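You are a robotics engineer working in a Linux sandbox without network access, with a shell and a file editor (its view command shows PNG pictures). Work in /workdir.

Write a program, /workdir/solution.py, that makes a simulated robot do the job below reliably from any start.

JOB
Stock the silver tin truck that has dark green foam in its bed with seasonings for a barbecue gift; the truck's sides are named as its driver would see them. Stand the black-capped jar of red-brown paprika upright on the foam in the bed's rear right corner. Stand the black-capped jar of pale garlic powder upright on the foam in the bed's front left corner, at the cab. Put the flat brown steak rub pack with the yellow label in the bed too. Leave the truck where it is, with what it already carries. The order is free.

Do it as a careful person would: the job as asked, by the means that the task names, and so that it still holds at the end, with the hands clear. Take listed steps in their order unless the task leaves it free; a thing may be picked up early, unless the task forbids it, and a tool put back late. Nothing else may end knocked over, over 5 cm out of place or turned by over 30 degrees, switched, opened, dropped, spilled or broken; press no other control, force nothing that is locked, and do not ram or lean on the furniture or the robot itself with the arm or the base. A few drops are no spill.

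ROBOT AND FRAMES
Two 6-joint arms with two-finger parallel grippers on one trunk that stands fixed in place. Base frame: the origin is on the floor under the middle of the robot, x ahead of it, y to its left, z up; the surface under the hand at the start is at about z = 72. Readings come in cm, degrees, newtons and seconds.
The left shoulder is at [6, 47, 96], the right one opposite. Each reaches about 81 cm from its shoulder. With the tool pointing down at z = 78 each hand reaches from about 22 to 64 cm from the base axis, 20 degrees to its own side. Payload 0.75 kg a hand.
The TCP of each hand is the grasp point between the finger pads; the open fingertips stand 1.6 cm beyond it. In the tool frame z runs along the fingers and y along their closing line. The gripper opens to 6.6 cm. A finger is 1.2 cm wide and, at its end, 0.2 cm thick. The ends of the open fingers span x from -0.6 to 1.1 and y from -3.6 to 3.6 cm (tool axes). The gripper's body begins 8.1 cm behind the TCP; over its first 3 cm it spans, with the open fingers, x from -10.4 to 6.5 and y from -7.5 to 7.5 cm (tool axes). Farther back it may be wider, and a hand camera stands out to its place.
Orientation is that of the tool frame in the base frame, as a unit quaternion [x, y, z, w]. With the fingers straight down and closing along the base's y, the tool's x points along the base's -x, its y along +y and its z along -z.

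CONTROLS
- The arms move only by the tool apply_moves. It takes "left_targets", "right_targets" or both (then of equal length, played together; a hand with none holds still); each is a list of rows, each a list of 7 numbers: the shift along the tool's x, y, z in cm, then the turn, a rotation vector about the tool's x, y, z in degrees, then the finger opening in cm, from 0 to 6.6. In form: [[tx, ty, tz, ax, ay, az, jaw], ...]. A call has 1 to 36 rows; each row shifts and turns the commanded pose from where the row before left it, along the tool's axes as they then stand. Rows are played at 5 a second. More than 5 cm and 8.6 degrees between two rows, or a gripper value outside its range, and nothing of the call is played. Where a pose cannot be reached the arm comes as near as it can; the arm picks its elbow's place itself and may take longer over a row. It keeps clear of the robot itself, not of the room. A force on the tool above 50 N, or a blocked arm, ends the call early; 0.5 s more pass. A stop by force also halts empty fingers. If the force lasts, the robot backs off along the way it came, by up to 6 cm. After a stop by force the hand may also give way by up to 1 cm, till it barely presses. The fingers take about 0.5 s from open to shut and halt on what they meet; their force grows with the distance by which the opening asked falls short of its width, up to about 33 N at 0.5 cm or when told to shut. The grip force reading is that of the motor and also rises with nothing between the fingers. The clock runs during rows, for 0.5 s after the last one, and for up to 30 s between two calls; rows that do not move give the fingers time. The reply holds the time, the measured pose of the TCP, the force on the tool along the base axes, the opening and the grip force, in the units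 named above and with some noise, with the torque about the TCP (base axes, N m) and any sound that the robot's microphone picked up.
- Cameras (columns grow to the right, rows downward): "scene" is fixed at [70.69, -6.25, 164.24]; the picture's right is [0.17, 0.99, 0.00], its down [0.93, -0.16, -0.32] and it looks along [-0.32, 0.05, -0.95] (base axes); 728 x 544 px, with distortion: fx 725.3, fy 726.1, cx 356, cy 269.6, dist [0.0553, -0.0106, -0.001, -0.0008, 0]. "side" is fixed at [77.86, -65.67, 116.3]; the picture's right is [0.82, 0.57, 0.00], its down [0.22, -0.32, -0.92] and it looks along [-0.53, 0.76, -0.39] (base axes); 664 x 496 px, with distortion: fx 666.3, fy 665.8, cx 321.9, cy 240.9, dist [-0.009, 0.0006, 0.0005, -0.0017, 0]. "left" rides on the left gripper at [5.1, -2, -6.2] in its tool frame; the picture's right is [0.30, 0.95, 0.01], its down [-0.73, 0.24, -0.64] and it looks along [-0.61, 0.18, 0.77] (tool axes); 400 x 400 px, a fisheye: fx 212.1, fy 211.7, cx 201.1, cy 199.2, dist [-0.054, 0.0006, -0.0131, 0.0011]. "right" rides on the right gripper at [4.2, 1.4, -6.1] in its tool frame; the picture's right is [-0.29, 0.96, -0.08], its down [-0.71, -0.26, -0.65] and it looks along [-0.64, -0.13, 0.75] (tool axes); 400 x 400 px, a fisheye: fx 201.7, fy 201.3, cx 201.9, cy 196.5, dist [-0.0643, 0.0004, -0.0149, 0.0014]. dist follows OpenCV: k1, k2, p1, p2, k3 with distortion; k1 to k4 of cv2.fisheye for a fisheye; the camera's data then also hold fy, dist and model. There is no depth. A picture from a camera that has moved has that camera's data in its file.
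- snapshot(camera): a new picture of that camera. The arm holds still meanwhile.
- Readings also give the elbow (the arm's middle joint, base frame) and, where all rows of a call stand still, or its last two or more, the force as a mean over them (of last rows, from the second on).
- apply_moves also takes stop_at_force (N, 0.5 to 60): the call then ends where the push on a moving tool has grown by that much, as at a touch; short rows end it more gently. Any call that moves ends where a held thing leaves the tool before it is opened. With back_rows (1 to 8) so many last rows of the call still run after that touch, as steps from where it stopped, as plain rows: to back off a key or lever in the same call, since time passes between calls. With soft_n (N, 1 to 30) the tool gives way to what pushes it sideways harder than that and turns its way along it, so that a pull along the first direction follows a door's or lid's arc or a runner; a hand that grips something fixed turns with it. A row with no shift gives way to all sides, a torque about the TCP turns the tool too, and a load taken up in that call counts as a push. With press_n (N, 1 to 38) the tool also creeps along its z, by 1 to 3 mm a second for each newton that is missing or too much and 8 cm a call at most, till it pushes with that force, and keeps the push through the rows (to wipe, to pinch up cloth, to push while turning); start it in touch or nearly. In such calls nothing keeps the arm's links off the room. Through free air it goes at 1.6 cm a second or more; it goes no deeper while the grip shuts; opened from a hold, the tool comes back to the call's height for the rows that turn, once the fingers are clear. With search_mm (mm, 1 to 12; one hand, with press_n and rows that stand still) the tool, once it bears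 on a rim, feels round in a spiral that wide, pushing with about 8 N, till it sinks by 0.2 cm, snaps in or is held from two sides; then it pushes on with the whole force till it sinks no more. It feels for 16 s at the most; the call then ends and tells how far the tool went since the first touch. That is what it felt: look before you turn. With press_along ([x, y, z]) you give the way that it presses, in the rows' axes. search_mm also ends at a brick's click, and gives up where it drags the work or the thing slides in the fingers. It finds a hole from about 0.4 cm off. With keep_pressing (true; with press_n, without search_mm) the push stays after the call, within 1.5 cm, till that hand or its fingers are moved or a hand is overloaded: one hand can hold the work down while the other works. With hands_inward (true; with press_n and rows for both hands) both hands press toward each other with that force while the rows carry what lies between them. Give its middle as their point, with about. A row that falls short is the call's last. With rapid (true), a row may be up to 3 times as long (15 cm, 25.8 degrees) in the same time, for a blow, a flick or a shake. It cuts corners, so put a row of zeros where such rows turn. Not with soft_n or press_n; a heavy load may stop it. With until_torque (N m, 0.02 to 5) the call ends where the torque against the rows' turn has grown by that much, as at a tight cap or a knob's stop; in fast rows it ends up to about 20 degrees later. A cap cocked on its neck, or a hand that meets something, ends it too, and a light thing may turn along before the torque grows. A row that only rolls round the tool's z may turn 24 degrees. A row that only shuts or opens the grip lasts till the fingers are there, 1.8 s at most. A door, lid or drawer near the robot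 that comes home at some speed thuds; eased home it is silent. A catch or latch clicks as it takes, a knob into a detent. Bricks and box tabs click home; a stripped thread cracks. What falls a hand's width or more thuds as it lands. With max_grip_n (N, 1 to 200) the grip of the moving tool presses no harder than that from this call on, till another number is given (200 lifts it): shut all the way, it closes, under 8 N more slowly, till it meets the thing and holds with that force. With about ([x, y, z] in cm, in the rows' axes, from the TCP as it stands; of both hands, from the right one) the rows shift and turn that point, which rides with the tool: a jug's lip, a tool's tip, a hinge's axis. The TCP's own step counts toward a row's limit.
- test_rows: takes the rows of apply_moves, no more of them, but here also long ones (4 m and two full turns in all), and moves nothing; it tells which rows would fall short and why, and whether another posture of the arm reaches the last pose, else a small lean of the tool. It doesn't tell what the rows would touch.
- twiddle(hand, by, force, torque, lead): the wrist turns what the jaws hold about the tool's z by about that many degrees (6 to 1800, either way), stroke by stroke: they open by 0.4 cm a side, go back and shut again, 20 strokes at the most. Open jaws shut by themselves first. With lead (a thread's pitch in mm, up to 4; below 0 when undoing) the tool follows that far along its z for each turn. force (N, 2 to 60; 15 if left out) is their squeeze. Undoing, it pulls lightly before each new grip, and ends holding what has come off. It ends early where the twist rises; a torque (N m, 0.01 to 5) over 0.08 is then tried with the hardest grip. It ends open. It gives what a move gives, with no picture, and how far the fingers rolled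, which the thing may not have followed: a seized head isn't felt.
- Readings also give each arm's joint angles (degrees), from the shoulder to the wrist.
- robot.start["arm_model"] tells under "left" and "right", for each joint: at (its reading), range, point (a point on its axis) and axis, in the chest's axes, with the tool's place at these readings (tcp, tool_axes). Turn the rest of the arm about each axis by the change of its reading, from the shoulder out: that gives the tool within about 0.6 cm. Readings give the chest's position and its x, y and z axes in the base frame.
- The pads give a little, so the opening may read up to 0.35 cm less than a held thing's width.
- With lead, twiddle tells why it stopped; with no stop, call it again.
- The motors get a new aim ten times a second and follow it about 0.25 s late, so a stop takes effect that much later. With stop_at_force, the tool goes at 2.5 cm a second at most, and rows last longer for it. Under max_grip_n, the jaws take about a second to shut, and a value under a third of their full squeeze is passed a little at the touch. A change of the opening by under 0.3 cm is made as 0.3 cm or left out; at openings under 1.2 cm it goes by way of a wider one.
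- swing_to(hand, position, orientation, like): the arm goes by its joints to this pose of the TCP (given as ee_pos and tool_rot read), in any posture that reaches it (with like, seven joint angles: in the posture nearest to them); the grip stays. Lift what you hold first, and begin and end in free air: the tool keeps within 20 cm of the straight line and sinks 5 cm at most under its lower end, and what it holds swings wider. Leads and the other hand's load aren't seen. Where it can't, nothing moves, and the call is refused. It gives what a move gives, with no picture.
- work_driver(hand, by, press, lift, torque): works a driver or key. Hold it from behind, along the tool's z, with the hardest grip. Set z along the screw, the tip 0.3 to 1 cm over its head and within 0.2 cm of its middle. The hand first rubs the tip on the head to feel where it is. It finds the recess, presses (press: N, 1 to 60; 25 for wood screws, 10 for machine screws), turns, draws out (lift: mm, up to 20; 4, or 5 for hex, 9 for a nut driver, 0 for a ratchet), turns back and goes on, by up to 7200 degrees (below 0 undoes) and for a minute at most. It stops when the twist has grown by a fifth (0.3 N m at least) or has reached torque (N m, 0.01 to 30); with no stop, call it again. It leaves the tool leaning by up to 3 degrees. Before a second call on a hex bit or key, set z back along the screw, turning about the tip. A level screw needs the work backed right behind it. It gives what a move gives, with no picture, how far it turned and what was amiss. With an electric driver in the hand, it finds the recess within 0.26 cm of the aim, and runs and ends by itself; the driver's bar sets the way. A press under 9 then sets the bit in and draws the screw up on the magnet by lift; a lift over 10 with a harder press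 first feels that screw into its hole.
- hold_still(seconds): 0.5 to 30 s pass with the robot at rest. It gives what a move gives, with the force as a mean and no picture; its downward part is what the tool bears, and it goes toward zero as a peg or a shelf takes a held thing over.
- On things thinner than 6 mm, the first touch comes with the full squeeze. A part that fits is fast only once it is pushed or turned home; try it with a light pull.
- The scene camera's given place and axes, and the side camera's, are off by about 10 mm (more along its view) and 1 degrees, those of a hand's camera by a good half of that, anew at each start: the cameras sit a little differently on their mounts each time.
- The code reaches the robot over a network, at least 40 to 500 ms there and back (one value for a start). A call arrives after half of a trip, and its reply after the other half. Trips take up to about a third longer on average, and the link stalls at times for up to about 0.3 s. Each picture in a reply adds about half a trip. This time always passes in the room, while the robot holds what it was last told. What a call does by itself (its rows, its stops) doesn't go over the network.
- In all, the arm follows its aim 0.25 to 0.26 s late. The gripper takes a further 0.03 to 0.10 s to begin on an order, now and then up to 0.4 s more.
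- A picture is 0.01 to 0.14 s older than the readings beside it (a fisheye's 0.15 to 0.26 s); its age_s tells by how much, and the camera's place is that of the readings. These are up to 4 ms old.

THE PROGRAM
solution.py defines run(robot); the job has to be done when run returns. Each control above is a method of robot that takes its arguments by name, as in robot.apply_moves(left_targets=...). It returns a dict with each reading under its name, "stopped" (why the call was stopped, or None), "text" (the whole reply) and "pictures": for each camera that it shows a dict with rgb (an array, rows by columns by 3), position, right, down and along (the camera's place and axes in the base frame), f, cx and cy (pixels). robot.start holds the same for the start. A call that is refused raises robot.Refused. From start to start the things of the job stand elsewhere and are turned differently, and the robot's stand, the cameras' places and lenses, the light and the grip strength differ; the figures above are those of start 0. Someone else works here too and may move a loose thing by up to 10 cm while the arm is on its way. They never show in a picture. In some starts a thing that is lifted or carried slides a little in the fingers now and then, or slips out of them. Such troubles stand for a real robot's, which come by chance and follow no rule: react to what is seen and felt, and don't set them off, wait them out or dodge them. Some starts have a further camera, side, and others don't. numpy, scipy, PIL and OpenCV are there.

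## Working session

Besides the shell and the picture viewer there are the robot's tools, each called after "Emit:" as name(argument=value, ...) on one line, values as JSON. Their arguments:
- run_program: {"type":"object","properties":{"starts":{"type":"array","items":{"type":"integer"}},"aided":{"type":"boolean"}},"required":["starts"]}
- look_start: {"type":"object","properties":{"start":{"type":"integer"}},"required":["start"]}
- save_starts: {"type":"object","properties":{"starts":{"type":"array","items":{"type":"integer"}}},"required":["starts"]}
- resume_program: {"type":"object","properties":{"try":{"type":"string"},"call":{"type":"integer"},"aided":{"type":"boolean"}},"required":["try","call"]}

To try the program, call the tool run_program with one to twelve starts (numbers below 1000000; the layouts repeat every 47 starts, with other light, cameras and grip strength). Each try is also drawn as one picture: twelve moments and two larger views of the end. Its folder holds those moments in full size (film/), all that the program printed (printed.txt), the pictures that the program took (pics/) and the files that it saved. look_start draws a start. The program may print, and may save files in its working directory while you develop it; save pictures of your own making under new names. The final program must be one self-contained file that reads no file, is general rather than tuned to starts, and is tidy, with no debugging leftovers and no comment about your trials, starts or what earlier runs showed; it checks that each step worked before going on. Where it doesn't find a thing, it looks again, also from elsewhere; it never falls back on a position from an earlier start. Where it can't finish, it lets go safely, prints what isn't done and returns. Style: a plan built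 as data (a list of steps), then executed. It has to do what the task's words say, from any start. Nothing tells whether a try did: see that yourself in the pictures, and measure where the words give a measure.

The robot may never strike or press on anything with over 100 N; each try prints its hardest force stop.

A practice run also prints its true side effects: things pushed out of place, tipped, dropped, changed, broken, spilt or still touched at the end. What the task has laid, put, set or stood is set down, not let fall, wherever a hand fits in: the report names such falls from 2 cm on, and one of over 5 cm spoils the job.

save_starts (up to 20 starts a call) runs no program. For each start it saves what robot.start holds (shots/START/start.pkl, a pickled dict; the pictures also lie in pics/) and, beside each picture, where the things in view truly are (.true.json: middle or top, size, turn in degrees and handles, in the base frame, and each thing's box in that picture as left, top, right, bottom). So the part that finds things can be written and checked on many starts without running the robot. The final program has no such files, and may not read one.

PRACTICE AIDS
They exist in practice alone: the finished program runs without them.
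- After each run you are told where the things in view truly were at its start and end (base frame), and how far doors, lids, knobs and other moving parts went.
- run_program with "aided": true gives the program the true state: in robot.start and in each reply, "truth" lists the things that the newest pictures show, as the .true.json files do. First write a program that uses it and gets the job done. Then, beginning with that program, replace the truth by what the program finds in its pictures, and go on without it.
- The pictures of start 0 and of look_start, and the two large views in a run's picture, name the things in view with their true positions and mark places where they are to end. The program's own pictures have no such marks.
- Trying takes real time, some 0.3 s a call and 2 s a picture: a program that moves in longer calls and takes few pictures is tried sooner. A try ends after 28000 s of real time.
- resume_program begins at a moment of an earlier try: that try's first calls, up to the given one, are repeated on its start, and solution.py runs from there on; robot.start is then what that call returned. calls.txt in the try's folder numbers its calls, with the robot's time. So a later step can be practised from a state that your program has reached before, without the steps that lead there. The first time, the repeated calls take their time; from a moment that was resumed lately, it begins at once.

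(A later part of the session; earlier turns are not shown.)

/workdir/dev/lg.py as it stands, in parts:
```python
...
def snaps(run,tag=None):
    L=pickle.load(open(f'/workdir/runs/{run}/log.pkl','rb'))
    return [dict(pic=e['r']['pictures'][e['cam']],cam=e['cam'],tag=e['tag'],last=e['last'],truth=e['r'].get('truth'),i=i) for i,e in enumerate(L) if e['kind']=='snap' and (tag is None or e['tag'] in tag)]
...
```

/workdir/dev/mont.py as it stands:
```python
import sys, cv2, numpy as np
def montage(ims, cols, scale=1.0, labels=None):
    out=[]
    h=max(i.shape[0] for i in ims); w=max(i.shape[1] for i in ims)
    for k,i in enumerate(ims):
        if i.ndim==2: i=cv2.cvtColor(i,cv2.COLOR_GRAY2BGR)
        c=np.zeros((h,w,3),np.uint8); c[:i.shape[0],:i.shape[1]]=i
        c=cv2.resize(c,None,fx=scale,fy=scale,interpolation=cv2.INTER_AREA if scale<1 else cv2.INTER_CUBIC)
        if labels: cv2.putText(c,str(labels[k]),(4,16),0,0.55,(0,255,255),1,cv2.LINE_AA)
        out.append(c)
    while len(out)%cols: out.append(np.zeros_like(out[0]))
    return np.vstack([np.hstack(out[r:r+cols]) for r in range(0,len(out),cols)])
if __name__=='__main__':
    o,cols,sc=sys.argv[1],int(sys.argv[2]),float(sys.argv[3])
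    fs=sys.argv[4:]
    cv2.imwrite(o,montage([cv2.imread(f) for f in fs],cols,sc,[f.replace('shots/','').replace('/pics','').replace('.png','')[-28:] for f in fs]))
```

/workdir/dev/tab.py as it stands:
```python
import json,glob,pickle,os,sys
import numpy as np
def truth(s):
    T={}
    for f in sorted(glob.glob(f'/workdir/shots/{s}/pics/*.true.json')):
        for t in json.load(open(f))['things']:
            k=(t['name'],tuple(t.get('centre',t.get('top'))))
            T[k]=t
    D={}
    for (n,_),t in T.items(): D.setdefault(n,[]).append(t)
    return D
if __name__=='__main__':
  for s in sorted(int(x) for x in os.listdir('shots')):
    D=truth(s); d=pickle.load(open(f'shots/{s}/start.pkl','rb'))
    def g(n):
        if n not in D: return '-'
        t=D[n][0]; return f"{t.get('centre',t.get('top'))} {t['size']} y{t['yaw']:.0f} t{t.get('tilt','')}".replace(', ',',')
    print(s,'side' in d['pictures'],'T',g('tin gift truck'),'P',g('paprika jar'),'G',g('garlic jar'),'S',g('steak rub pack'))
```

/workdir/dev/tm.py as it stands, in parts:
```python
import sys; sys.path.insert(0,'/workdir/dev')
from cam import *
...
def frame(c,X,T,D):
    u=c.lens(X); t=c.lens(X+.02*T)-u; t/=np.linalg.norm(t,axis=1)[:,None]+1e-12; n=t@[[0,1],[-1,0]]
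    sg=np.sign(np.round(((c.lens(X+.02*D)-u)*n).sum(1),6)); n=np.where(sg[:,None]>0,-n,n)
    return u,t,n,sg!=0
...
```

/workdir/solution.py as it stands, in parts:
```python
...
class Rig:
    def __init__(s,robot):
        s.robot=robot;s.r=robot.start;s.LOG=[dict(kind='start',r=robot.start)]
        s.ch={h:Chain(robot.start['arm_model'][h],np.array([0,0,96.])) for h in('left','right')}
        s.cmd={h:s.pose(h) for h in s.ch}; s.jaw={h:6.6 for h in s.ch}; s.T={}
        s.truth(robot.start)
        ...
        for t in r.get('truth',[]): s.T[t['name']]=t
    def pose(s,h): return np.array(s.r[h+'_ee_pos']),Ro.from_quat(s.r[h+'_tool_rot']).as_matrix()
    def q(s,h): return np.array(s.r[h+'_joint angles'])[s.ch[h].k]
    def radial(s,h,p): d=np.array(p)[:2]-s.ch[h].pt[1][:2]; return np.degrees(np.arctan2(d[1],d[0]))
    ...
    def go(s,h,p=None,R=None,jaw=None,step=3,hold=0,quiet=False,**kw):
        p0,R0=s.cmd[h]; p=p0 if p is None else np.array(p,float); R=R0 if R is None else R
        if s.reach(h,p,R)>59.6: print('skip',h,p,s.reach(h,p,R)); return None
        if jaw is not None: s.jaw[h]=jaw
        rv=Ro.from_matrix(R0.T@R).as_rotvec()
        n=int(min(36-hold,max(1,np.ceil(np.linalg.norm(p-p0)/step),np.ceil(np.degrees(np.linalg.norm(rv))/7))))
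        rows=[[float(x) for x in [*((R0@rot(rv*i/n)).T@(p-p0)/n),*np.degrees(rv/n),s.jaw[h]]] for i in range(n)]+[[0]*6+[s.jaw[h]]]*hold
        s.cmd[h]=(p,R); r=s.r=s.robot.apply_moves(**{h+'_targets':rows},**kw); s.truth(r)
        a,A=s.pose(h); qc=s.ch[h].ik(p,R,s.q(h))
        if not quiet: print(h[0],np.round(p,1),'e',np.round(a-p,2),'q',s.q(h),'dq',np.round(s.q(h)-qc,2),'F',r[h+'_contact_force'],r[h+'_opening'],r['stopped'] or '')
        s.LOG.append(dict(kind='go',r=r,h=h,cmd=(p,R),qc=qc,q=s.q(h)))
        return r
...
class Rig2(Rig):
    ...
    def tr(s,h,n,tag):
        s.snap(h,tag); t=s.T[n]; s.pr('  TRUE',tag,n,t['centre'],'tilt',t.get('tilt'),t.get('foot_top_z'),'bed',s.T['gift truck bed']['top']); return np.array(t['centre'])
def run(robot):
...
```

View /workdir/view/m1.png

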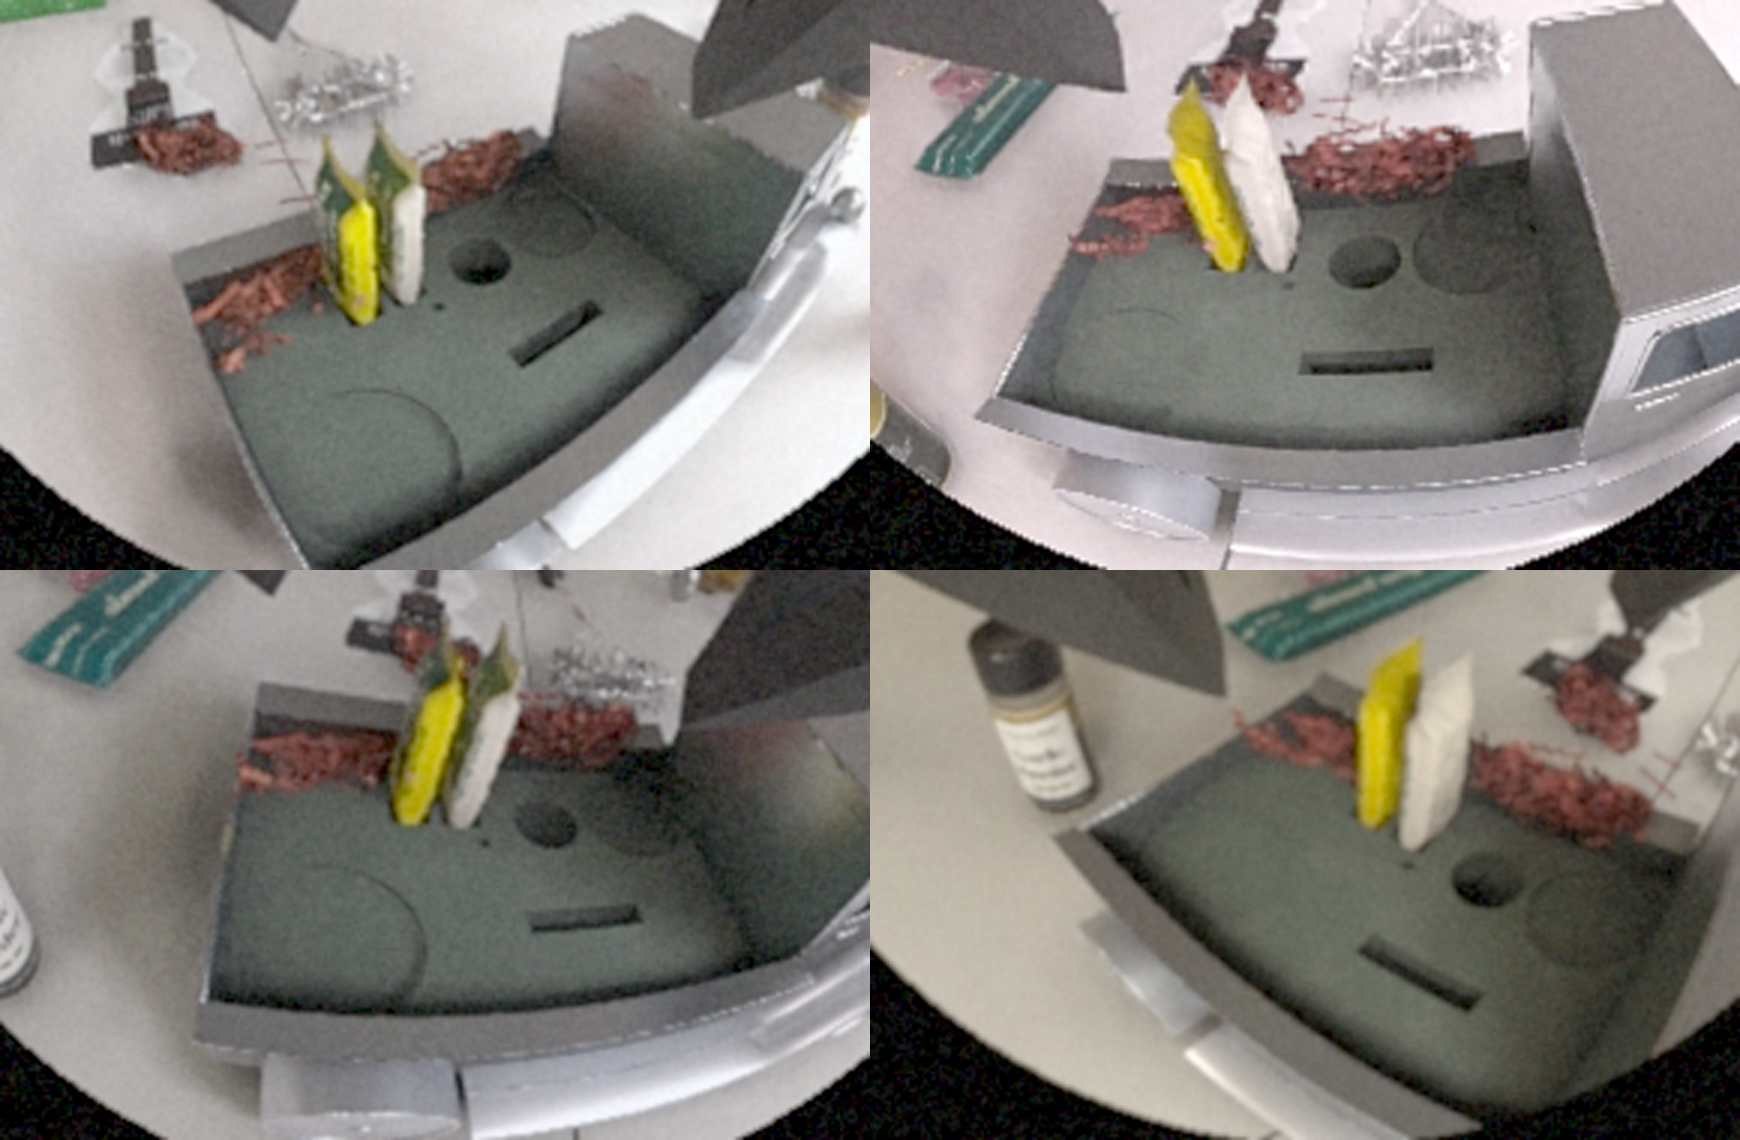

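```bash
mkdir -p /workdir/src && cd /workdir && cat > src/a_geometry.py <<'E'
"""Stock the tin gift truck with a jar of paprika, a jar of garlic powder and a steak rub pack.

Outline models of the truck, the goods and the fingers are matched to every picture. One Kalman
filter turns the matches into the places of the things and the errors of arms and cameras.
Lengths are in cm and angles in degrees; poses are 4 x 4 matrices.
"""
import itertools
from dataclasses import dataclass

import cv2
import numpy as np
from scipy.spatial.transform import Rotation

HANDS = ("left", "right")
OPEN = 6.6
X, Y, Z = np.eye(3)


# ---------------------------------------------------------------- geometry

def unit(vectors):
    return vectors / (np.linalg.norm(vectors, axis=-1, keepdims=True) + 1e-12)


def pose_of(position=(0, 0, 0), rotation=np.eye(3)):
    pose = np.eye(4)
    pose[:3, :3], pose[:3, 3] = rotation, position
    return pose


def shift(x=0.0, y=0.0, z=0.0):
    return pose_of((x, y, z))


def turn(vector):
    return pose_of(rotation=cv2.Rodrigues(np.radians(vector))[0])


def twist(six):
    return shift(*six[:3]) @ turn(six[3:])


def turn_of(pose):
    return Rotation.from_matrix(pose[:3, :3]).as_rotvec(degrees=True)


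def apply(pose, points):
    return np.asarray(points, float) @ pose[:3, :3].T + pose[:3, 3]


def relative(base, pose):
    return np.linalg.solve(base, pose)


def bearing(vector):
    return np.degrees(np.arctan2(vector[1], vector[0]))


def level(angle):
    """Horizontal unit vectors with these bearings."""
    angle = np.radians(angle)
    return np.stack([np.cos(angle), np.sin(angle), 0 * angle], -1)


def wrap(angle, period=360):
    return (angle + period / 2) % period - period / 2


def lean(pose):
    return np.degrees(np.arccos(np.clip(pose[2, 2], -1, 1)))


def distance(a, b):
    return np.linalg.norm(a[:3, 3] - b[:3, 3])


def blend(a, b, part):
    pose = a @ turn(part * turn_of(relative(a, b)))
    pose[:3, 3] += part * (b[:3, 3] - a[:3, 3])
    return pose


def tool_pose(position, heading, tilt):
    """Fingers down, then tipped towards the heading; they close along a level line."""
    return shift(*position) @ turn(heading * Z) @ turn((180 - tilt) * Y)


class Chain:
    """Kinematics of one arm."""

    def __init__(self, model, chest):
        self.used = np.linalg.norm(model["axis"], axis=1) > 0.5
        self.rest = np.array(model["at"])[self.used]
        self.limits = np.array(model["range"])[self.used]
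        self.points = apply(chest, model["point"])[self.used]
        self.axes = unit(np.array(model["axis"])[self.used]) @ chest[:3, :3].T
        tool_axes = Rotation.from_matrix(np.transpose(model["tool_axes"]))
        self.tool = chest @ pose_of(model["tcp"], tool_axes.as_matrix())
        self.shoulder = self.points[1]

    def links(self, joints):
        """The tool's pose, and the point and the axis of each joint."""
        pose, points, axes = np.eye(4), [], []
        for point, axis, angle in zip(self.points, self.axes, joints - self.rest):
            points.append(apply(pose, point))
            axes.append(pose[:3, :3] @ axis)
            hinge = turn(axis * angle)
            hinge[:3, 3] = point - hinge[:3, :3] @ point
            pose = pose @ hinge
        return pose @ self.tool, np.array(points), np.array(axes)

    def forward(self, joints):
        return self.links(joints)[0]

    def inverse(self, target, joints):
        """The joint angles near the given ones that come closest to the target."""
        joints = np.array(joints, float)
        for _ in range(40):
            pose, points, axes = self.links(joints)
            spin = cv2.Rodrigues(target[:3, :3] @ pose[:3, :3].T)[0].ravel()
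            error = np.r_[target[:3, 3] - pose[:3, 3], 20 * spin]
            if np.linalg.norm(error) < 2e-3:
                break
            rates = np.c_[np.cross(axes, pose[:3, 3] - points), 20 * axes]
            step = np.degrees(np.linalg.solve(rates @ rates.T + 0.3 * np.eye(6), rates @ error))
            joints += step / max(1, np.abs(step).max() / 25)
        return joints
E
cat > src/b_shapes.py <<'E'


# ---------------------------------------------------------------- shapes

BRIGHT, COOL = 0, 1     # the picture channels in which edges are sought


@dataclass
class Edge:
    """Points along an edge, their tangents, and the side on which the channel is lower."""
    points: np.ndarray
    tangents: np.ndarray
    low_side: np.ndarray
    channel: int = BRIGHT


def line(start, end, low_side, channel=BRIGHT, spacing=0.35):
    start, span = np.array(start, float), np.subtract(end, start)
    count = max(3, int(np.linalg.norm(span) / spacing))
    points = start + np.outer((np.arange(count) + 0.5) / count, span)
    return Edge(points, np.tile(unit(span), (count, 1)), np.tile(low_side, (count, 1)), channel)


def arc(centre, radius, first, last, inward=1, upward=0, channel=BRIGHT):
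    count = max(3, int(np.radians(last - first) * radius / 0.3))
    angles = first + (last - first) * (np.arange(count) + 0.5) / count
    spokes = level(angles)
    return Edge(centre + radius * spokes, level(angles + 90), upward * Z - inward * spokes, channel)


def rounded(edge, eye, radius):
    """The outline of a tube round this edge."""
    outward = unit(np.cross(edge.tangents, edge.points - eye))
    outward *= -np.sign(np.sum(outward * edge.low_side, 1, keepdims=True))
    return Edge(edge.points + radius * outward, edge.tangents, -outward, edge.channel)


def box_outline(eye, box, channel=BRIGHT):
    """The edges of a box that stand against the background."""
    box = np.array(box, float)
    facing = np.array([eye < box[0], eye > box[1]])
    edges = []
    for axis, a, b in itertools.product(range(3), (0, 1), (0, 1)):
        i, j = (axis + 1) % 3, (axis + 2) % 3
        if facing[a, i] != facing[b, j]:
            ends, inward = box.copy(), np.zeros(3)
            ends[:, i], ends[:, j] = box[a, i], box[b, j]
            inward[[i, j]] = 1 - 2 * a, 1 - 2 * b
            edges.append(line(*ends, inward, channel))
    return edges


class Truck:
    """Origin in the middle of the foam's top, x towards the cab, y to the driver's left."""
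    stretches = np.ones((1, 3))
    stretch_spread = [0.025]
    least_match = 0.4
    foam_height = 4.55
    P = dict(wy=5.2, wz=1.35, oy=6.39, oz=1.75, xr=-7.89, tz=1.5, cx0=7.97, cx1=12.77, cy=5.29, cz=6.75,
             hx=17.98, hy=5.1, hz=3.36, s0=0.57, s1=4.4, sy0=-2.07, sy1=-1.25, ox=2.21, oyy=2.44, orr=1.17,
             fx=5.76, fy=2.61, fr=2.01, bx=-8.0, by=5.3, bz=-3.4, ex=-7.95, sz=0.0)
    screens = np.array([
        [(8.2, -5.1, -3), (12.5, 5.1, 6.6)], [(12.5, -4.9, -3), (17.7, 4.9, 3.2)],
        [(-7.8, -5.1, -3.1), (8.2, 5.1, -0.1)], [(-7.95, -5.2, -1), (-7.9, 5.2, 1.3)],
        [(-7.8, 5.25, -1), (7.9, 5.3, 1.3)], [(-7.8, -5.3, -1), (7.9, -5.25, 1.3)],
        [(-7.8, -6.2, 1.4), (7.9, -5.6, 1.45)], [(-3.5, 2.1, 0), (0, 5.1, 6.7)],
        [(0, 4.3, 0), (6.2, 6.6, 2.8)], [(-8.2, 3.2, 0), (-3, 5.1, 1.4)]])

    def edges(self, eye):
        g = type('o', (), self.P)
        edges = [line((g.xr, -g.wy, g.tz), (g.xr, g.wy, g.tz), X),
                 line((g.s0, g.sy0, g.sz), (g.s1, g.sy0, g.sz), Y), line((g.s0, g.sy1, g.sz), (g.s1, g.sy1, g.sz), -Y),
                 line((g.s0, g.sy0, g.sz), (g.s0, g.sy1, g.sz), X), line((g.s1, g.sy0, g.sz), (g.s1, g.sy1, g.sz), -X),
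                 arc((g.ox, g.oyy, g.sz), g.orr, 0, 360), arc((g.fx, g.fy, g.sz), g.fr, 0, 360)]
        for side in (-1, 1):
            down_the_rail = (0, -side, -0.35)
            edges += [line((-7.8, side * g.wy, g.wz), (7.8, side * g.wy, g.wz), down_the_rail),
                      line((-7.8, side * g.oy, g.oz), (7.8, side * g.oy, g.oz), down_the_rail),
                      line((g.ex, side * g.wy, g.wz), (g.ex, side * g.oy, g.oz), X)]
        cab = box_outline(eye, [(g.cx0, -g.cy, 2), (g.cx1, g.cy, g.cz)])
        hood = box_outline(eye, [(13.2, -g.hy, 0), (g.hx, g.hy, g.hz)])
        bed = box_outline(eye, [(g.bx, -g.by, g.bz), (8, g.by, 1.3)])
        edges += [e for e in cab if e.points[0, 2] > 6 or (e.tangents[0, 2] and e.points[0, 0] < 9)]
        edges += [e for e in hood if e.points[0, 2] > 3 and e.points[-1, 0] > 14]
        return edges + [e for e in bed if e.points[-1, 0] < -7 and e.points[0, 2] < 0]


class Jar:
    """Origin in the middle of the foot."""
    stretches = np.array([(1, 1, 0), (0, 0, 1)])
    stretch_spread = [0.06, 0.06]
    least_match = 0.45
    P = dict(r=2.0, cr=2.1, h=9.4, rho=0.2, cz=7.5, b0=4.6, b1=6.3, frho=0.2)
    screens = np.array([[(-1.9, -1.9, 0), (1.9, 1.9, 9.4)]])

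    def edges(self, eye):
        g = type('o', (), self.P)
        towards = bearing(eye)
        half = np.degrees(np.arccos(min(1, 2.1 / np.hypot(*eye[:2]))))
        near, far = (towards - half, towards + half), (towards + half, towards + 360 - half)
        edges = [rounded(arc((g.h - g.rho) * Z, g.cr - g.rho, *(far if eye[2] > g.h else near), 1, -1), eye, g.rho)]
        if half > 30:
            edges.append(rounded(arc(g.frho * Z, g.r - g.frho, *(far if eye[2] < 0 else near), 1, 1), eye, g.frho))
            front = towards - 0.7 * half, towards + 0.7 * half
            edges += [arc(g.cz * Z, g.cr, *front, 0, 1), arc(g.b0 * Z, g.r, *front, 0, 1, COOL)]
            for out in level(np.array(near)):
                edges += [line(g.cr * out + 7.6 * Z, g.cr * out + 9.1 * Z, -out),
                          line(g.r * out + 0.4 * Z, g.r * out + 6.2 * Z, -out)]
        return edges


class Pack:
    """Origin in the middle of the foot, x along its width; a thin seam stands on its top."""
    stretches = np.array([(1, 0, 0), (0, 0, 1)])
    stretch_spread = [0.03, 0.03]
    least_match = 0.4
    P = dict(w=1.85, t=0.6, h=8.1, rho=0.2, fw=1.8, ft=0.1, fh=8.7)
    screens = np.array([[(-1.9, -0.7, 0), (1.9, 0.7, 8.7)]])

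    def edges(self, eye):
        g = type('o', (), self.P)
        core = np.array([(-g.w + g.rho, -g.t + g.rho, g.rho), (g.w - g.rho, g.t - g.rho, g.h - g.rho)])
        seam = np.array([(-g.fw, -g.ft, 8.0), (g.fw, g.ft, g.fh)])
        body = [rounded(edge, eye, g.rho) for edge in box_outline(eye, core, COOL)]
        return (beside(body, eye, seam) +
                beside(box_outline(eye, seam, COOL), eye, core + [[-g.rho], [g.rho]]))


class Finger:
    """The finger on the tool's +y side, with its pad in the plane y = 0."""
    stretches = np.zeros((0, 3))
    stretch_spread = []
    least_match = 0.5
    P = dict(ix=-0.6, iy=0.0, i0=-0.6, o0x=0.6, o0y=0.2, ox=1.5, oy=1.7, tz=1.6)
    screens = np.array([[(-0.75, -0.15, z - 1), (0.9 + 0.3 * (1.8 - z), 0.7 + 0.5 * (1.8 - z), z)]
                        for z in np.arange(1.8, -8, -1)])

    def edges(self, eye):
        g = type('o', (), self.P)
        return [line((-0.5, 0, g.tz), (0.5, 0, g.tz), -Z, spacing=0.15),
                line((g.i0, 0, 1.5), (g.ix, g.iy, -3), (1, 0.2, 0), spacing=0.2),
                line((g.o0x, g.o0y, 1.5), (g.ox, g.oy, -2), (-1, -1, 0), spacing=0.2)]


def crossings(origins, directions, boxes):
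    """How far along each ray it enters and leaves each box."""
    reach = (boxes - origins[:, None, None]) / (directions[:, None, None] + 1e-9)
    return reach.min(2).max(2), reach.max(2).min(2)


def beside(edges, eye, box):
    """Those parts of the edges that the eye sees neither before nor behind the box."""
    parts = []
    for edge in edges:
        enter, leave = crossings(edge.points, eye - edge.points, box[None])
        keep = enter[:, 0] > leave[:, 0]
        parts.append(Edge(edge.points[keep], edge.tangents[keep], edge.low_side[keep], edge.channel))
    return parts
E
cat > src/c_view.py <<'E'


# ---------------------------------------------------------------- pictures

def sample(image, pixels):
    """Interpolated values at an array of pixel positions; zero outside the picture."""
    flat = pixels.reshape(-1, 2).astype(np.float32)
    padded = np.zeros((len(flat) // 1024 + 1, 1024, 2), np.float32)
    padded.reshape(-1, 2)[:len(flat)] = flat
    values = cv2.remap(image, padded, None, cv2.INTER_LINEAR)
    depth = image.shape[2:]
    return values.reshape((-1,) + depth)[:len(flat)].reshape(pixels.shape[:-1] + depth)


class View:
    """A picture, its lens, and the joint angles and openings of both arms at that moment."""

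    def __init__(self, camera, picture, joints, openings):
        self.camera, self.joints, self.openings = camera, joints, openings
        self.pose = camera_pose(picture)
        self.focal = np.array([picture["f"], picture.get("fy", picture["f"])])
        self.centre = np.array([picture["cx"], picture["cy"]])
        self.distortion = picture.get("dist", np.zeros(5))
        self.fisheye = picture.get("model") == "fisheye"
        self.rgb = np.asarray(picture["rgb"], np.float32)
        bright = cv2.GaussianBlur(self.rgb.mean(2), (0, 0), 0.7)
        smooth = cv2.GaussianBlur(self.rgb, (0, 0), 1.0)
        self.inside = np.zeros_like(bright)
        self.inside[3:-3, 3:-3] = 1
        if self.fisheye:
            rows, columns = np.indices(bright.shape)
            self.inside *= np.hypot(columns - self.centre[0], rows - self.centre[1]) < 0.96 * self.focal[0]
        lit = (self.inside > 0) & (bright > np.median(bright[self.inside > 0]))
        self.white = np.median(smooth[lit], axis=0)
        balanced = smooth * self.white.mean() / self.white
        self.channels = np.dstack([bright, balanced[..., 2] - balanced[..., 0]])
        self.gain = self.inside / (bright + 18)

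    def project(self, points):
        """Pixels of points that are given in the camera's frame."""
        x, y, z = np.moveaxis(points, -1, 0)
        if self.fisheye:
            radius = np.hypot(x, y) + 1e-9
            angle = np.arctan2(radius, z)
            bend = np.polyval([*self.distortion[::-1], 1], np.minimum(angle, 1.3) ** 2)
            plane = points[..., :2] * (angle * bend / radius)[..., None]
        else:
            k1, k2, p1, p2, k3 = self.distortion
            x, y = np.clip([x, y] / np.maximum(z, 1e-3), -2, 2)
            square = x * x + y * y
            bend = np.polyval([k3, k2, k1, 1], np.minimum(square, 1))
            plane = np.stack([x * bend + 2 * p1 * x * y + p2 * (square + 2 * x * x),
                              y * bend + 2 * p2 * x * y + p1 * (square + 2 * y * y)], -1)
        return plane * self.focal + self.centre

    def slopes(self, channel, blur):
        """The gradient of a channel in relation to the local brightness."""
        image = cv2.GaussianBlur(self.channels[..., channel], (0, 0), blur)
        gradient = np.dstack([cv2.Sobel(image, cv2.CV_32F, 1, 0), cv2.Sobel(image, cv2.CV_32F, 0, 1)])
        return gradient * (self.gain * np.hypot(1, blur) / 8).astype(np.float32)[..., None]

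    def find_edges(self, pixels, normals, channels, reach):
        """The offset of the likeliest rising edge along each normal, and its strength (0 to 1)."""
        offsets = np.arange(-reach - 1, reach + 1.1, 0.5)
        across = pixels[:, None] + offsets[:, None] * normals[:, None]
        along = np.multiply.outer([-1.5, 0, 1.5], normals @ [[0, 1], [-1, 0]])[:, :, None]
        index = np.arange(len(pixels))
        profile = sample(self.channels, across + along).mean(0)[index, :, channels]
        slope = profile[:, 2:] - profile[:, :-2]
        before, middle, after = slope[:, :-2], slope[:, 1:-1], slope[:, 2:]
        strength = middle * sample(self.gain, across[:, 2:-2])
        strength *= (middle >= before) & (middle > after) & (strength > 0.012)
        offsets = offsets[2:-2]
        best = index, np.argmax(strength * np.exp(-(offsets / reach) ** 2), axis=1)
        curve = np.minimum(before[best] - 2 * middle[best] + after[best], -1e-6)
        fraction = np.clip(0.25 * (before[best] - after[best]) / curve, -0.5, 0.5)
        return offsets[best[1]] + fraction, np.minimum(strength[best] / 0.06, 1)


def camera_pose(picture):
    axes = np.column_stack([picture["right"], picture["down"], picture["along"]])
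    return pose_of(picture["position"], Rotation.from_matrix(axes).as_matrix())
E
cat > src/d_world.py <<'E'


# ---------------------------------------------------------------- estimation

class Belief:
    """A Gaussian over named groups of unknowns."""

    def __init__(self):
        self.slots, self.mean, self.cov = {}, np.zeros(0), np.zeros((0, 0))

    def reset(self, key, spread, mean=0.0):
        if key not in self.slots:
            self.slots[key] = len(self.mean) + np.arange(len(spread))
            self.mean, self.cov = (np.pad(a, (0, len(spread))) for a in (self.mean, self.cov))
        slot = self.slots[key]
        self.mean[slot] = mean
        self.cov[slot] = self.cov[:, slot] = 0
        self.loosen(key, spread)

    def loosen(self, key, spread):
        self.cov[self.slots[key], self.slots[key]] += np.square(spread)

    def __getitem__(self, key):
        return self.mean[self.slots[key]]

    def modes(self, keys):
        """The indices of these groups, and independent ways in which they and the rest may err."""
        index = np.concatenate([self.slots[key] for key in dict.fromkeys(keys)])
        index = index[self.cov[index, index] > 1e-12]
        variances, axes = np.linalg.eigh(self.cov[np.ix_(index, index)])
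        return index, self.cov[:, index] @ axes / np.sqrt(np.maximum(variances, 1e-12))


@dataclass
class Thing:
    """A shape at a pose relative to its carrier: the table, the truck or a hand."""
    shape: object
    carrier: str
    pose: np.ndarray


class World:
    """What is known of the things and of the errors of the arms and the cameras."""
    JOINT_ERROR = [1.2, 0.8, 0.8, 3.0, 2.5, 3.0]
    JOINT_PLAY = [0.04, 0.04, 0.04, 0.15, 0.12, 0.15]

    def __init__(self, chains, mounts, fixed_cameras):
        self.chains, self.mounts = chains, mounts
        self.things, self.belief = {}, Belief()
        self.random = np.random.default_rng(0)
        self.belief.reset("table", [1.5], 72.0)
        for camera in fixed_cameras:
            self.belief.reset((camera, "mount"), [1.0, 1.0, 2.0, 1.0, 1.0, 1.0])
        for hand in HANDS:
            self.belief.reset((hand, "mount"), [0.45, 0.45, 0.6, 0.5, 0.5, 0.5])
            self.belief.reset((hand, "joints"), self.JOINT_ERROR)
            self.belief.reset((hand, "play"), self.JOINT_PLAY)
            for side in (-1, 1):
                self.put((hand, side), Finger(), hand, np.diag([1, side, 1, 1.0]), np.zeros(6))

    def put(self, name, shape, carrier, pose, spread):
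        """Start afresh on where a thing is; what is known of its size stays."""
        if (name, "size") not in self.belief.slots:
            self.belief.reset((name, "size"), shape.stretch_spread)
        self.belief.reset((name, "pose"), spread)
        self.things[name] = Thing(shape, carrier, pose)

    def joint_error(self, hand):
        return self.belief[hand, "joints"] + self.belief[hand, "play"]

    def scale(self, name):
        return 1 + self.belief[name, "size"] @ self.things[name].shape.stretches

    def pose(self, name, moment=None):
        """The true pose of the table, a hand or a thing; the moment holds the arms' readings."""
        if name == "table":
            return shift(z=self.belief["table"][0])
        if name in HANDS:
            return self.chains[name].forward(moment.joints[name] + self.joint_error(name))
        thing = self.things[name]
        pose = self.pose(thing.carrier, moment) @ thing.pose @ twist(self.belief[name, "pose"])
        if isinstance(thing.shape, Finger):
            return pose @ shift(y=moment.openings[thing.carrier] / 2)
        if isinstance(thing.shape, Truck):
            return pose @ shift(z=Truck.foam_height * self.scale(name)[2])
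        return pose

    def placement(self, name, moment=None):
        """The map from a thing's model to the base frame, with its size."""
        return self.pose(name, moment) @ np.diag([*self.scale(name), 1])

    def camera(self, view):
        name = view.camera
        given = self.pose(name, view) @ self.mounts[name] if name in HANDS else view.pose
        return given @ twist(self.belief[name, "mount"])

    def unknowns(self, name):
        """The groups of unknowns on which the pose of this camera, hand or thing depends."""
        if name == "table":
            return [name]
        if name in HANDS:
            return [(name, "mount"), (name, "joints"), (name, "play")]
        if name in self.things:
            return [(name, "pose"), (name, "size")] + self.unknowns(self.things[name].carrier)
        return [(name, "mount")]

    def in_sight(self, view, points, ignore=()):
        """Which of these points are in the picture and not hidden by a thing or an arm."""
        camera = self.camera(view)
        eye = camera[:3, 3]
        seen = sample(view.inside, view.project(apply(np.linalg.inv(camera), points))) > 0.99
        for name, thing in self.things.items():
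            if name not in ignore:
                back = np.linalg.inv(self.placement(name, view))
                local = apply(back, points)
                enter, leave = crossings(local, apply(back, eye) - local, thing.shape.screens)
                seen &= np.all(np.minimum(leave, 1) < np.maximum(enter, 0.002), axis=1)
        for hand in HANDS:
            if hand != view.camera:
                tool, joints, _ = self.chains[hand].links(view.joints[hand])
                limb = np.vstack([np.linspace(joints[1], joints[2], 6), np.linspace(joints[2], joints[4], 7),
                                  apply(tool, [(0, 0, -16), (0, 4, -10), (0, -4, -10), (-7, 0, -10)])])
                miss = np.linalg.norm(np.cross(unit(points - eye)[:, None], limb - eye), axis=2)
                seen &= miss.min(1) > 5.5
        return seen

    def match(self, view, name):
        """Fit a thing to a picture and, if it is there, learn from it. Tells whether it was."""
        fit = Fit(self, view, name)
        good = fit.quality > self.things[name].shape.least_match and fit.surprise < 6
        if good:
            self.belief.mean, self.belief.cov = fit.mean, fit.cov
        self.last = fit
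        return good


class Fit:
    """The best match of one thing's edges to one picture that the belief allows."""

    def __init__(self, world, view, name):
        self.world, self.view, self.name = world, view, name
        self.quality, self.surprise = 0.0, 0.0
        self.mean, self.cov = world.belief.mean, world.belief.cov
        self.gather()
        if self.shown > 0.2:
            keys = world.unknowns(view.camera) + world.unknowns(name)
            self.index, self.modes = world.belief.modes(keys)
            self.refine(self.search())

    def gather(self):
        """Collect the model's edge points that the picture should show."""
        placement = self.world.placement(self.name, self.view)
        eye = relative(placement, self.world.camera(self.view))[:3, 3]
        shape = self.world.things[self.name].shape
        edges = shape.edges(eye)
        points, tangents, low = (np.vstack([getattr(edge, part) for edge in edges])
                                 for part in ("points", "tangents", "low_side"))
        owner = np.repeat(np.arange(len(edges)), [len(edge.points) for edge in edges])
        ignore = () if isinstance(shape, Truck) else (self.name,)
        seen = self.world.in_sight(self.view, apply(placement, points), ignore)
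        self.shown = seen.mean()
        handed = np.sum(np.cross(points - eye, tangents) * low, 1) * np.linalg.det(placement)
        self.points, self.tangents = points[seen], (tangents * np.sign(handed)[:, None])[seen]
        self.channels = np.array([edge.channel for edge in edges])[owner[seen]]
        model_error = 0.03 * self.view.focal[0] / np.linalg.norm(self.points - eye, axis=1)
        crowd = np.maximum(np.bincount(owner[seen])[owner[seen]] / 3, 2)
        self.trust = 1 / ((0.3 ** 2 + model_error ** 2) * crowd)
        self.seen, self.owner, self.eye = seen, owner, eye

    def pixels(self, mean, points):
        belief = self.world.belief
        kept, belief.mean = belief.mean, mean
        to_camera = relative(self.world.camera(self.view), self.world.placement(self.name, self.view))
        belief.mean = kept
        return self.view.project(apply(to_camera, points))

    def outline(self, amounts):
        """Pixels and normals of the edge points, given so much of each mode."""
        mean = self.world.belief.mean + self.modes @ amounts
        pixels, ahead = self.pixels(mean, np.array([self.points, self.points + 0.02 * self.tangents]))
        return pixels, unit(ahead - pixels) @ [[0, -1], [1, 0]]

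    def rates(self, amounts):
        """How the pixels move with each mode."""
        mean = self.world.belief.mean + self.modes @ amounts
        nudges = 1e-4 * np.eye(len(mean))[self.index]
        moved = np.stack([self.pixels(mean + nudge, self.points) for nudge in nudges], -1)
        return (moved - self.pixels(mean, self.points)[..., None]) / 1e-4 @ self.modes[self.index]

    def search(self):
        """A random search, from coarse to fine, along the modes that move the outline most."""
        start = np.zeros(self.modes.shape[1])
        (pixels, normals), rates = self.outline(start), self.rates(start)
        across = np.einsum("ni,nik->nk", normals, rates) / np.sqrt(len(pixels))
        _, spreads, axes = np.linalg.svd(across, full_matrices=False)
        spreads, axes = spreads[spreads > 0.5], axes[spreads > 0.5]
        if not len(spreads):
            return start
        motion = (rates @ axes.T).reshape(-1, len(spreads)).T.astype(np.float32)
        count = int(np.clip(30 * np.prod(1 + spreads), 300, 12000))
        guesses = 1.3 * self.world.random.normal(size=(count, len(spreads)))
        weights = np.sqrt(self.trust) / np.sqrt(self.trust).sum()
        for blur in (2.5, 1.8, 1.2, 0.8, 0.5):
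            moved = pixels.astype(np.float32) + (guesses.astype(np.float32) @ motion).reshape(len(guesses), -1, 2)
            scores = -0.004 * np.sum(guesses ** 2, 1)
            for channel in np.unique(self.channels):
                own = self.channels == channel
                slope = np.einsum("gni,ni->gn", sample(self.view.slopes(channel, blur), moved[:, own]), normals[own])
                scores += np.clip(slope / 0.08, 0, 1) @ weights[own]
            best = guesses[np.argsort(-scores)[:30]]
            steps = self.world.random.normal(size=(40,) + best.shape) * np.minimum(0.6 * blur / spreads, 0.7)
            guesses = np.vstack([best, *(best + steps)])
        return best[0] @ axes

    def refine(self, amounts):
        """An iterated Kalman update that pays little heed to stray edges."""
        rates = self.rates(amounts)
        for reach in (4, 3, 2, 2):
            pixels, normals = self.outline(amounts)
            offsets, strength = self.view.find_edges(pixels, normals, self.channels, reach)
            across = np.einsum("ni,nik->nk", normals, rates)
            wanted = offsets + across @ amounts
            for _ in range(5):
                misses = wanted - across @ amounts
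                weighted = across.T * (self.trust * strength / (1 + (misses / (0.5 * reach)) ** 2) ** 2)
                remaining = np.linalg.inv(weighted @ across + np.eye(len(amounts)))
                amounts = remaining @ weighted @ wanted
        self.quality = np.average(strength * (np.abs(misses) < 1.0), weights=np.sqrt(self.trust))
        self.surprise = np.linalg.norm(amounts)
        self.mean = self.mean + self.modes @ amounts
        self.cov = self.cov - self.modes @ (np.eye(len(amounts)) - remaining) @ self.modes.T
        self.dbg = (pixels + offsets[:, None] * normals, normals, strength, misses)
E
cat > dev/build.py <<'E'
import glob,sys
src=''.join(open(f).read() for f in sorted(glob.glob('/workdir/src/*.py')))
open('/workdir/dev/sol.py','w').write(src)
if len(sys.argv)>1:
    open('/workdir/solution.py','w').write(src+''.join(open('/workdir/dev/'+f).read() for f in sys.argv[1:] if f!='final'))
E
python3 dev/build.py
cat > dev/off.py <<'E'
import sys,pickle,time; sys.path.insert(0,'/workdir/dev')
from sol import *
from mont import montage
from tab import truth
np.set_printoptions(suppress=True,linewidth=200,precision=2)
def setup(r0):
    chest=shift(0,0,96)
    chains={h:Chain(r0['arm_model'][h],chest) for h in HANDS}
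    mounts={h:relative(pose_of(r0[h+'_ee_pos'],Rotation.from_quat(r0[h+'_tool_rot']).as_matrix()),camera_pose(r0['pictures'][h])) for h in HANDS}
    return World(chains,mounts,['scene','side'])
def mkview(w,cam,pic,last):
    J={h:np.array(last[h+'_joint angles'])[w.chains[h].used] for h in HANDS}
    if cam in HANDS: J[cam]=w.chains[cam].inverse(camera_pose(pic)@np.linalg.inv(w.mounts[cam]),J[cam])
    return View(cam,pic,J,{h:last[h+'_opening'] for h in HANDS})
def load(run):
    L=pickle.load(open(f'/workdir/runs/{run}/log.pkl','rb')); w=setup(L[0]['r']); V=[]; T={}
    for e in L:
        for t in e['r'].get('truth',[]): T.setdefault(t['name'],t)
        if e['kind']=='snap': v=mkview(w,e['cam'],e['r']['pictures'][e['cam']],e['last']); v.tag=e['tag']; v.truth=e['r'].get('truth'); V.append(v)
    return w,V,T
def draw(w,v,names=None,k=2,g=.7):
    o=cv2.resize((255*(v.rgb[...,::-1]/255.)**g).astype(np.uint8),None,fx=k,fy=k,interpolation=cv2.INTER_CUBIC)
    for n in names or w.things:
        f=Fit.__new__(Fit); f.world,f.view,f.name=w,v,n; f.gather()
        if len(f.points):
            for p,c in zip(f.pixels(w.belief.mean,f.points),f.channels): cv2.circle(o,tuple(int(z) for z in np.round((p+.5)*k-.5)),1 if k>1 else 0,(0,255,0) if c==0 else (255,100,0),-1)
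    return o
def puttruth(w,T,sp=1):
    b=T['gift truck bed']
    w.put('truck',Truck(),'table',shift(*b['top'][:2])@turn(b['yaw']*Z),[.04*sp,.04*sp,0,0,0,.3*sp])
    for n,S in(('garlic jar',Jar),('paprika jar',Jar),('steak rub pack',Pack)):
        t=T[n]; w.put(n,S(),'table',shift(*t['centre'][:2])@turn(t['yaw']*Z),[.04*sp,.04*sp,0,0,0,.3*sp*(S is Pack)])
    w.belief.reset('table',[.04*sp],T['garlic jar']['foot_top_z'][0])
E
cat > dev/f1.py <<'E'
from off import *
w,V,T=load('004_start3')
F=[v for v in V if v.tag=='fing']
e0=Finger.edges; Finger.edges=lambda s,eye:e0(s,eye)[:2]
for k in(0,1,4,5):
    for sd in(-1,1): ok=w.match(F[k],(F[k].camera,sd)); print(k,sd,ok,round(w.last.quality,2),round(w.last.surprise,1),w.belief[F[k].camera,'mount'])
picks={(0,-1):[(232,81),(35,157)],(0,1):[(520,131),(730,287)],(1,-1):[(1088,88),(860,202)],(1,1):[(1271,121),(1490,287)],(4,-1):[(256,753),(100,880)],(4,1):[(535,678),(765,733)],(5,-1):[(1102,739),(960,860)],(5,1):[(1278,691),(1500,745)]}
N=[];O=[]
for (k,sd),P in picks.items():
    v=F[k]; uv=np.array([((x%800)/2-.5,(y%580)/2-.5+110) for x,y in P]); K=np.array([[v.focal[0],0,v.centre[0]],[0,v.focal[1],v.centre[1]],[0,0,1]])
    d=np.c_[cv2.fisheye.undistortPoints(uv[:,None],K,np.array(v.distortion))[:,0],[1,1]]
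    C=relative(w.placement((v.camera,sd),v),w.camera(v)); d=d@C[:3,:3].T; N.append(unit(np.cross(*d))); O.append(C[:3,3])
N=np.array(N);O=np.array(O)
for z in(1.5,-2):
    b=(N*O).sum(1)-N[:,2]*z; x=np.linalg.lstsq(N[:,:2],b,rcond=None)[0]; print(z,x,N[:,:2]@x-b)
g=F[0].rgb.mean(2); print([ (v.focal[0],[ (r,int(sample(v.rgb.mean(2),v.centre+r*np.array([[.707,-.707]]))[0])) for r in(195,200,205,210,215,220,225,230)]) for v in (F[0],F[4])])
E
cd dev && OMP_NUM_THREADS=1 python3 f1.py
```

```text
0 -1 True 0.68 1.4 [ 0.47  0.11  0.43 -0.08  0.18  0.04]
0 1 True 0.53 1.4 [ 0.14  0.02  1.11 -0.06  0.12  0.02]
1 -1 False 0.38 0.2 [ 0.14  0.02  1.11 -0.06  0.12  0.02]
1 1 True 0.57 0.1 [ 0.14  0.02  1.11 -0.06  0.13  0.01]
4 -1 False 0.4 2.0 [0. 0. 0. 0. 0. 0.]
4 1 True 0.87 1.3 [ 0.47  0.25 -0.22 -0.09  0.04  0.01]
5 -1 True 0.51 0.3 [ 0.51  0.23 -0.1  -0.08  0.08  0.04]
5 1 False 0.38 0.3 [ 0.51  0.23 -0.1  -0.08  0.08  0.04]
1.5 [0.51 0.39] [ 0.01 -0.    0.   -0.02  0.01  0.01 -0.01 -0.  ]
-2 [0.97 2.33] [ 0.08  0.04 -0.07  0.01 -0.02  0.03 -0.13  0.07]
[(np.float64(182.0), [(195, 156), (200, 157), (205, 155), (210, 1), (215, 1), (220, 0), (225, 5), (230, 1)]), (np.float64(209.6), [(195, 32), (200, 31), (205, 28), (210, 69), (215, 70), (220, 66), (225, 0), (230, 0)])]
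```

```bash
cd /workdir && python3 - <<'E'
import re
p='src/b_shapes.py'; s=open(p).read()
a=s.index('class Finger:'); b=s.index('def crossings')
s=s[:a]+'''class Fingers:
    """Both fingers of a hand, in the tool's frame."""
    stretches = np.zeros((0, 3))
    stretch_spread = []
    least_match = 0.55
    P = dict(ix=-0.6, iy=0.0, i0=-0.6, o0x=0.6, o0y=0.25, ox=1.2, oy=2.0, tz=1.6)

    def __init__(self, opening):
        self.half = opening / 2
        slabs = np.array([[(-0.75, self.half - 0.15, 0.8 - back), (1 + 0.2 * back, self.half + 0.9 + 0.55 * back, 1.8 - back)]
                          for back in range(10)])
        self.screens = np.vstack([slabs, slabs * (1, -1, 1)])

    def edges(self, eye):
        g = type('o', (), self.P)
        lines = np.array([[(-0.5, 0, g.tz), (0.5, 0, g.tz), -Z],
                          [(g.i0, 0, 1.5), (g.ix, g.iy, -3), (1, 0.2, 0)],
                          [(g.o0x, g.o0y, 1.5), (g.ox, g.oy, -2), (-1, -1, 0)]])
        lines[:, :2, 1] += self.half
        return [line(*parts, spacing=0.2) for parts in np.vstack([lines, lines * (1, -1, 1)])]


'''+s[b:]
open(p,'w').write(s)
p='src/d_world.py'; s=open(p).read()
s=s.replace('''            for side in (-1, 1):
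                self.put((hand, side), Finger(), hand, np.diag([1, side, 1, 1.0]), np.zeros(6))
''','''
    def attend(self, view):
        """Take up the state of the hands in this view."""
        for hand in HANDS:
            self.belief.reset((hand, "play"), self.JOINT_PLAY)
            self.put((hand, "fingers"), Fingers(view.openings[hand]), hand, np.eye(4), np.zeros(6))
''')
s=s.replace('''        if isinstance(thing.shape, Finger):
            return pose @ shift(y=moment.openings[thing.carrier] / 2)
''','').replace(' * np.linalg.det(placement)','')
open(p,'w').write(s)
E
python3 dev/build.py; cat > dev/f1.py <<'E'
from off import *
for s in range(0,12):
    r=pickle.load(open(f'../shots/{s}/start.pkl','rb'))
    for h in HANDS:
        v=View(h,r['pictures'][h],None,None); y,x=np.indices((400,400)); R=np.hypot(x-v.centre[0],y-v.centre[1]); m=np.percentile(R[v.rgb.mean(2)>25],99.9)
        th=np.radians(np.arange(50,85,.25)); rr=v.project(np.c_[np.sin(th),0*th,np.cos(th)])[:,0]-v.centre[0]; print(round(m/v.focal[0],2),np.degrees(th[abs(rr-m).argmin()]).round(1),end=' | ')
ims=[]
for run in('004_start3','004_start5','004_start8'):
  w,V,T=load(run)
  F=[v for v in V if v.tag=='fing']
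  for k in(0,1,2,4,5,6):
    w.attend(F[k]); ok=w.match(F[k],(F[k].camera,'fingers')); print(k,ok,round(w.last.quality,2),round(w.last.surprise,1),w.belief[F[k].camera,'mount'])
    if k in(0,5): ims.append(draw(w,F[k])[240:700])
cv2.imwrite('../view/m1.png',montage(ims[:4],2))
E
cd dev && OMP_NUM_THREADS=1 python3 f1.py
```

```text
1.02 64.5 | 1.0 64.2 | 1.05 64.2 | 1.08 64.2 | 1.04 64.2 | 1.03 64.2 | 1.14 64.2 | 1.06 64.2 | 1.07 64.5 | 1.06 64.2 | 1.05 64.2 | 1.07 64.5 | 1.12 64.2 | 1.07 64.2 | 1.04 64.2 | 1.03 64.2 | 1.11 64.2 | 1.06 64.5 | 1.05 64.2 | 1.03 64.2 | 1.08 64.5 | 1.09 64.2 | 1.06 64.0 | 1.11 64.0 | 0 True 0.72 2.0 [ 0.16  0.02  1.09  0.02  0.13 -0.32]
1 True 0.64 0.4 [ 0.15  0.01  1.1  -0.03  0.14 -0.32]
2 True 0.58 0.4 [ 0.15  0.    1.1  -0.05  0.16 -0.33]
4 True 0.76 1.3 [ 0.5   0.23 -0.1  -0.13  0.1  -0.09]
5 True 0.62 0.4 [ 0.5   0.21 -0.09 -0.18  0.13 -0.08]
6 True 0.61 0.5 [ 0.49  0.2  -0.09 -0.22  0.17 -0.08]
0 True 0.84 1.7 [-0.09  0.22 -0.25 -0.16 -0.02  0.77]
1 True 0.69 0.4 [-0.09  0.22 -0.25 -0.14 -0.02  0.83]
2 True 0.58 0.3 [-0.09  0.22 -0.25 -0.15 -0.01  0.84]
4 True 0.74 0.5 [ 0.12  0.07 -0.2   0.01 -0.04  0.08]
5 True 0.66 0.4 [ 0.11  0.06 -0.2  -0.02 -0.03  0.06]
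6 False 0.49 0.5 [ 0.11  0.06 -0.2  -0.02 -0.03  0.06]
0 True 0.67 1.4 [ 0.18  0.51  0.09 -0.15  0.03 -0.3 ]
1 True 0.81 0.5 [ 0.19  0.49  0.09 -0.28 -0.03 -0.32]
2 True 0.63 0.5 [ 0.2   0.48  0.1  -0.33 -0.07 -0.32]
4 True 0.58 2.0 [ 0.78  0.19  0.37  0.08  0.21 -0.15]
5 False 0.41 0.4 [ 0.78  0.19  0.37  0.08  0.21 -0.15]
6 False 0.38 0.2 [ 0.78  0.19  0.37  0.08  0.21 -0.15]
```

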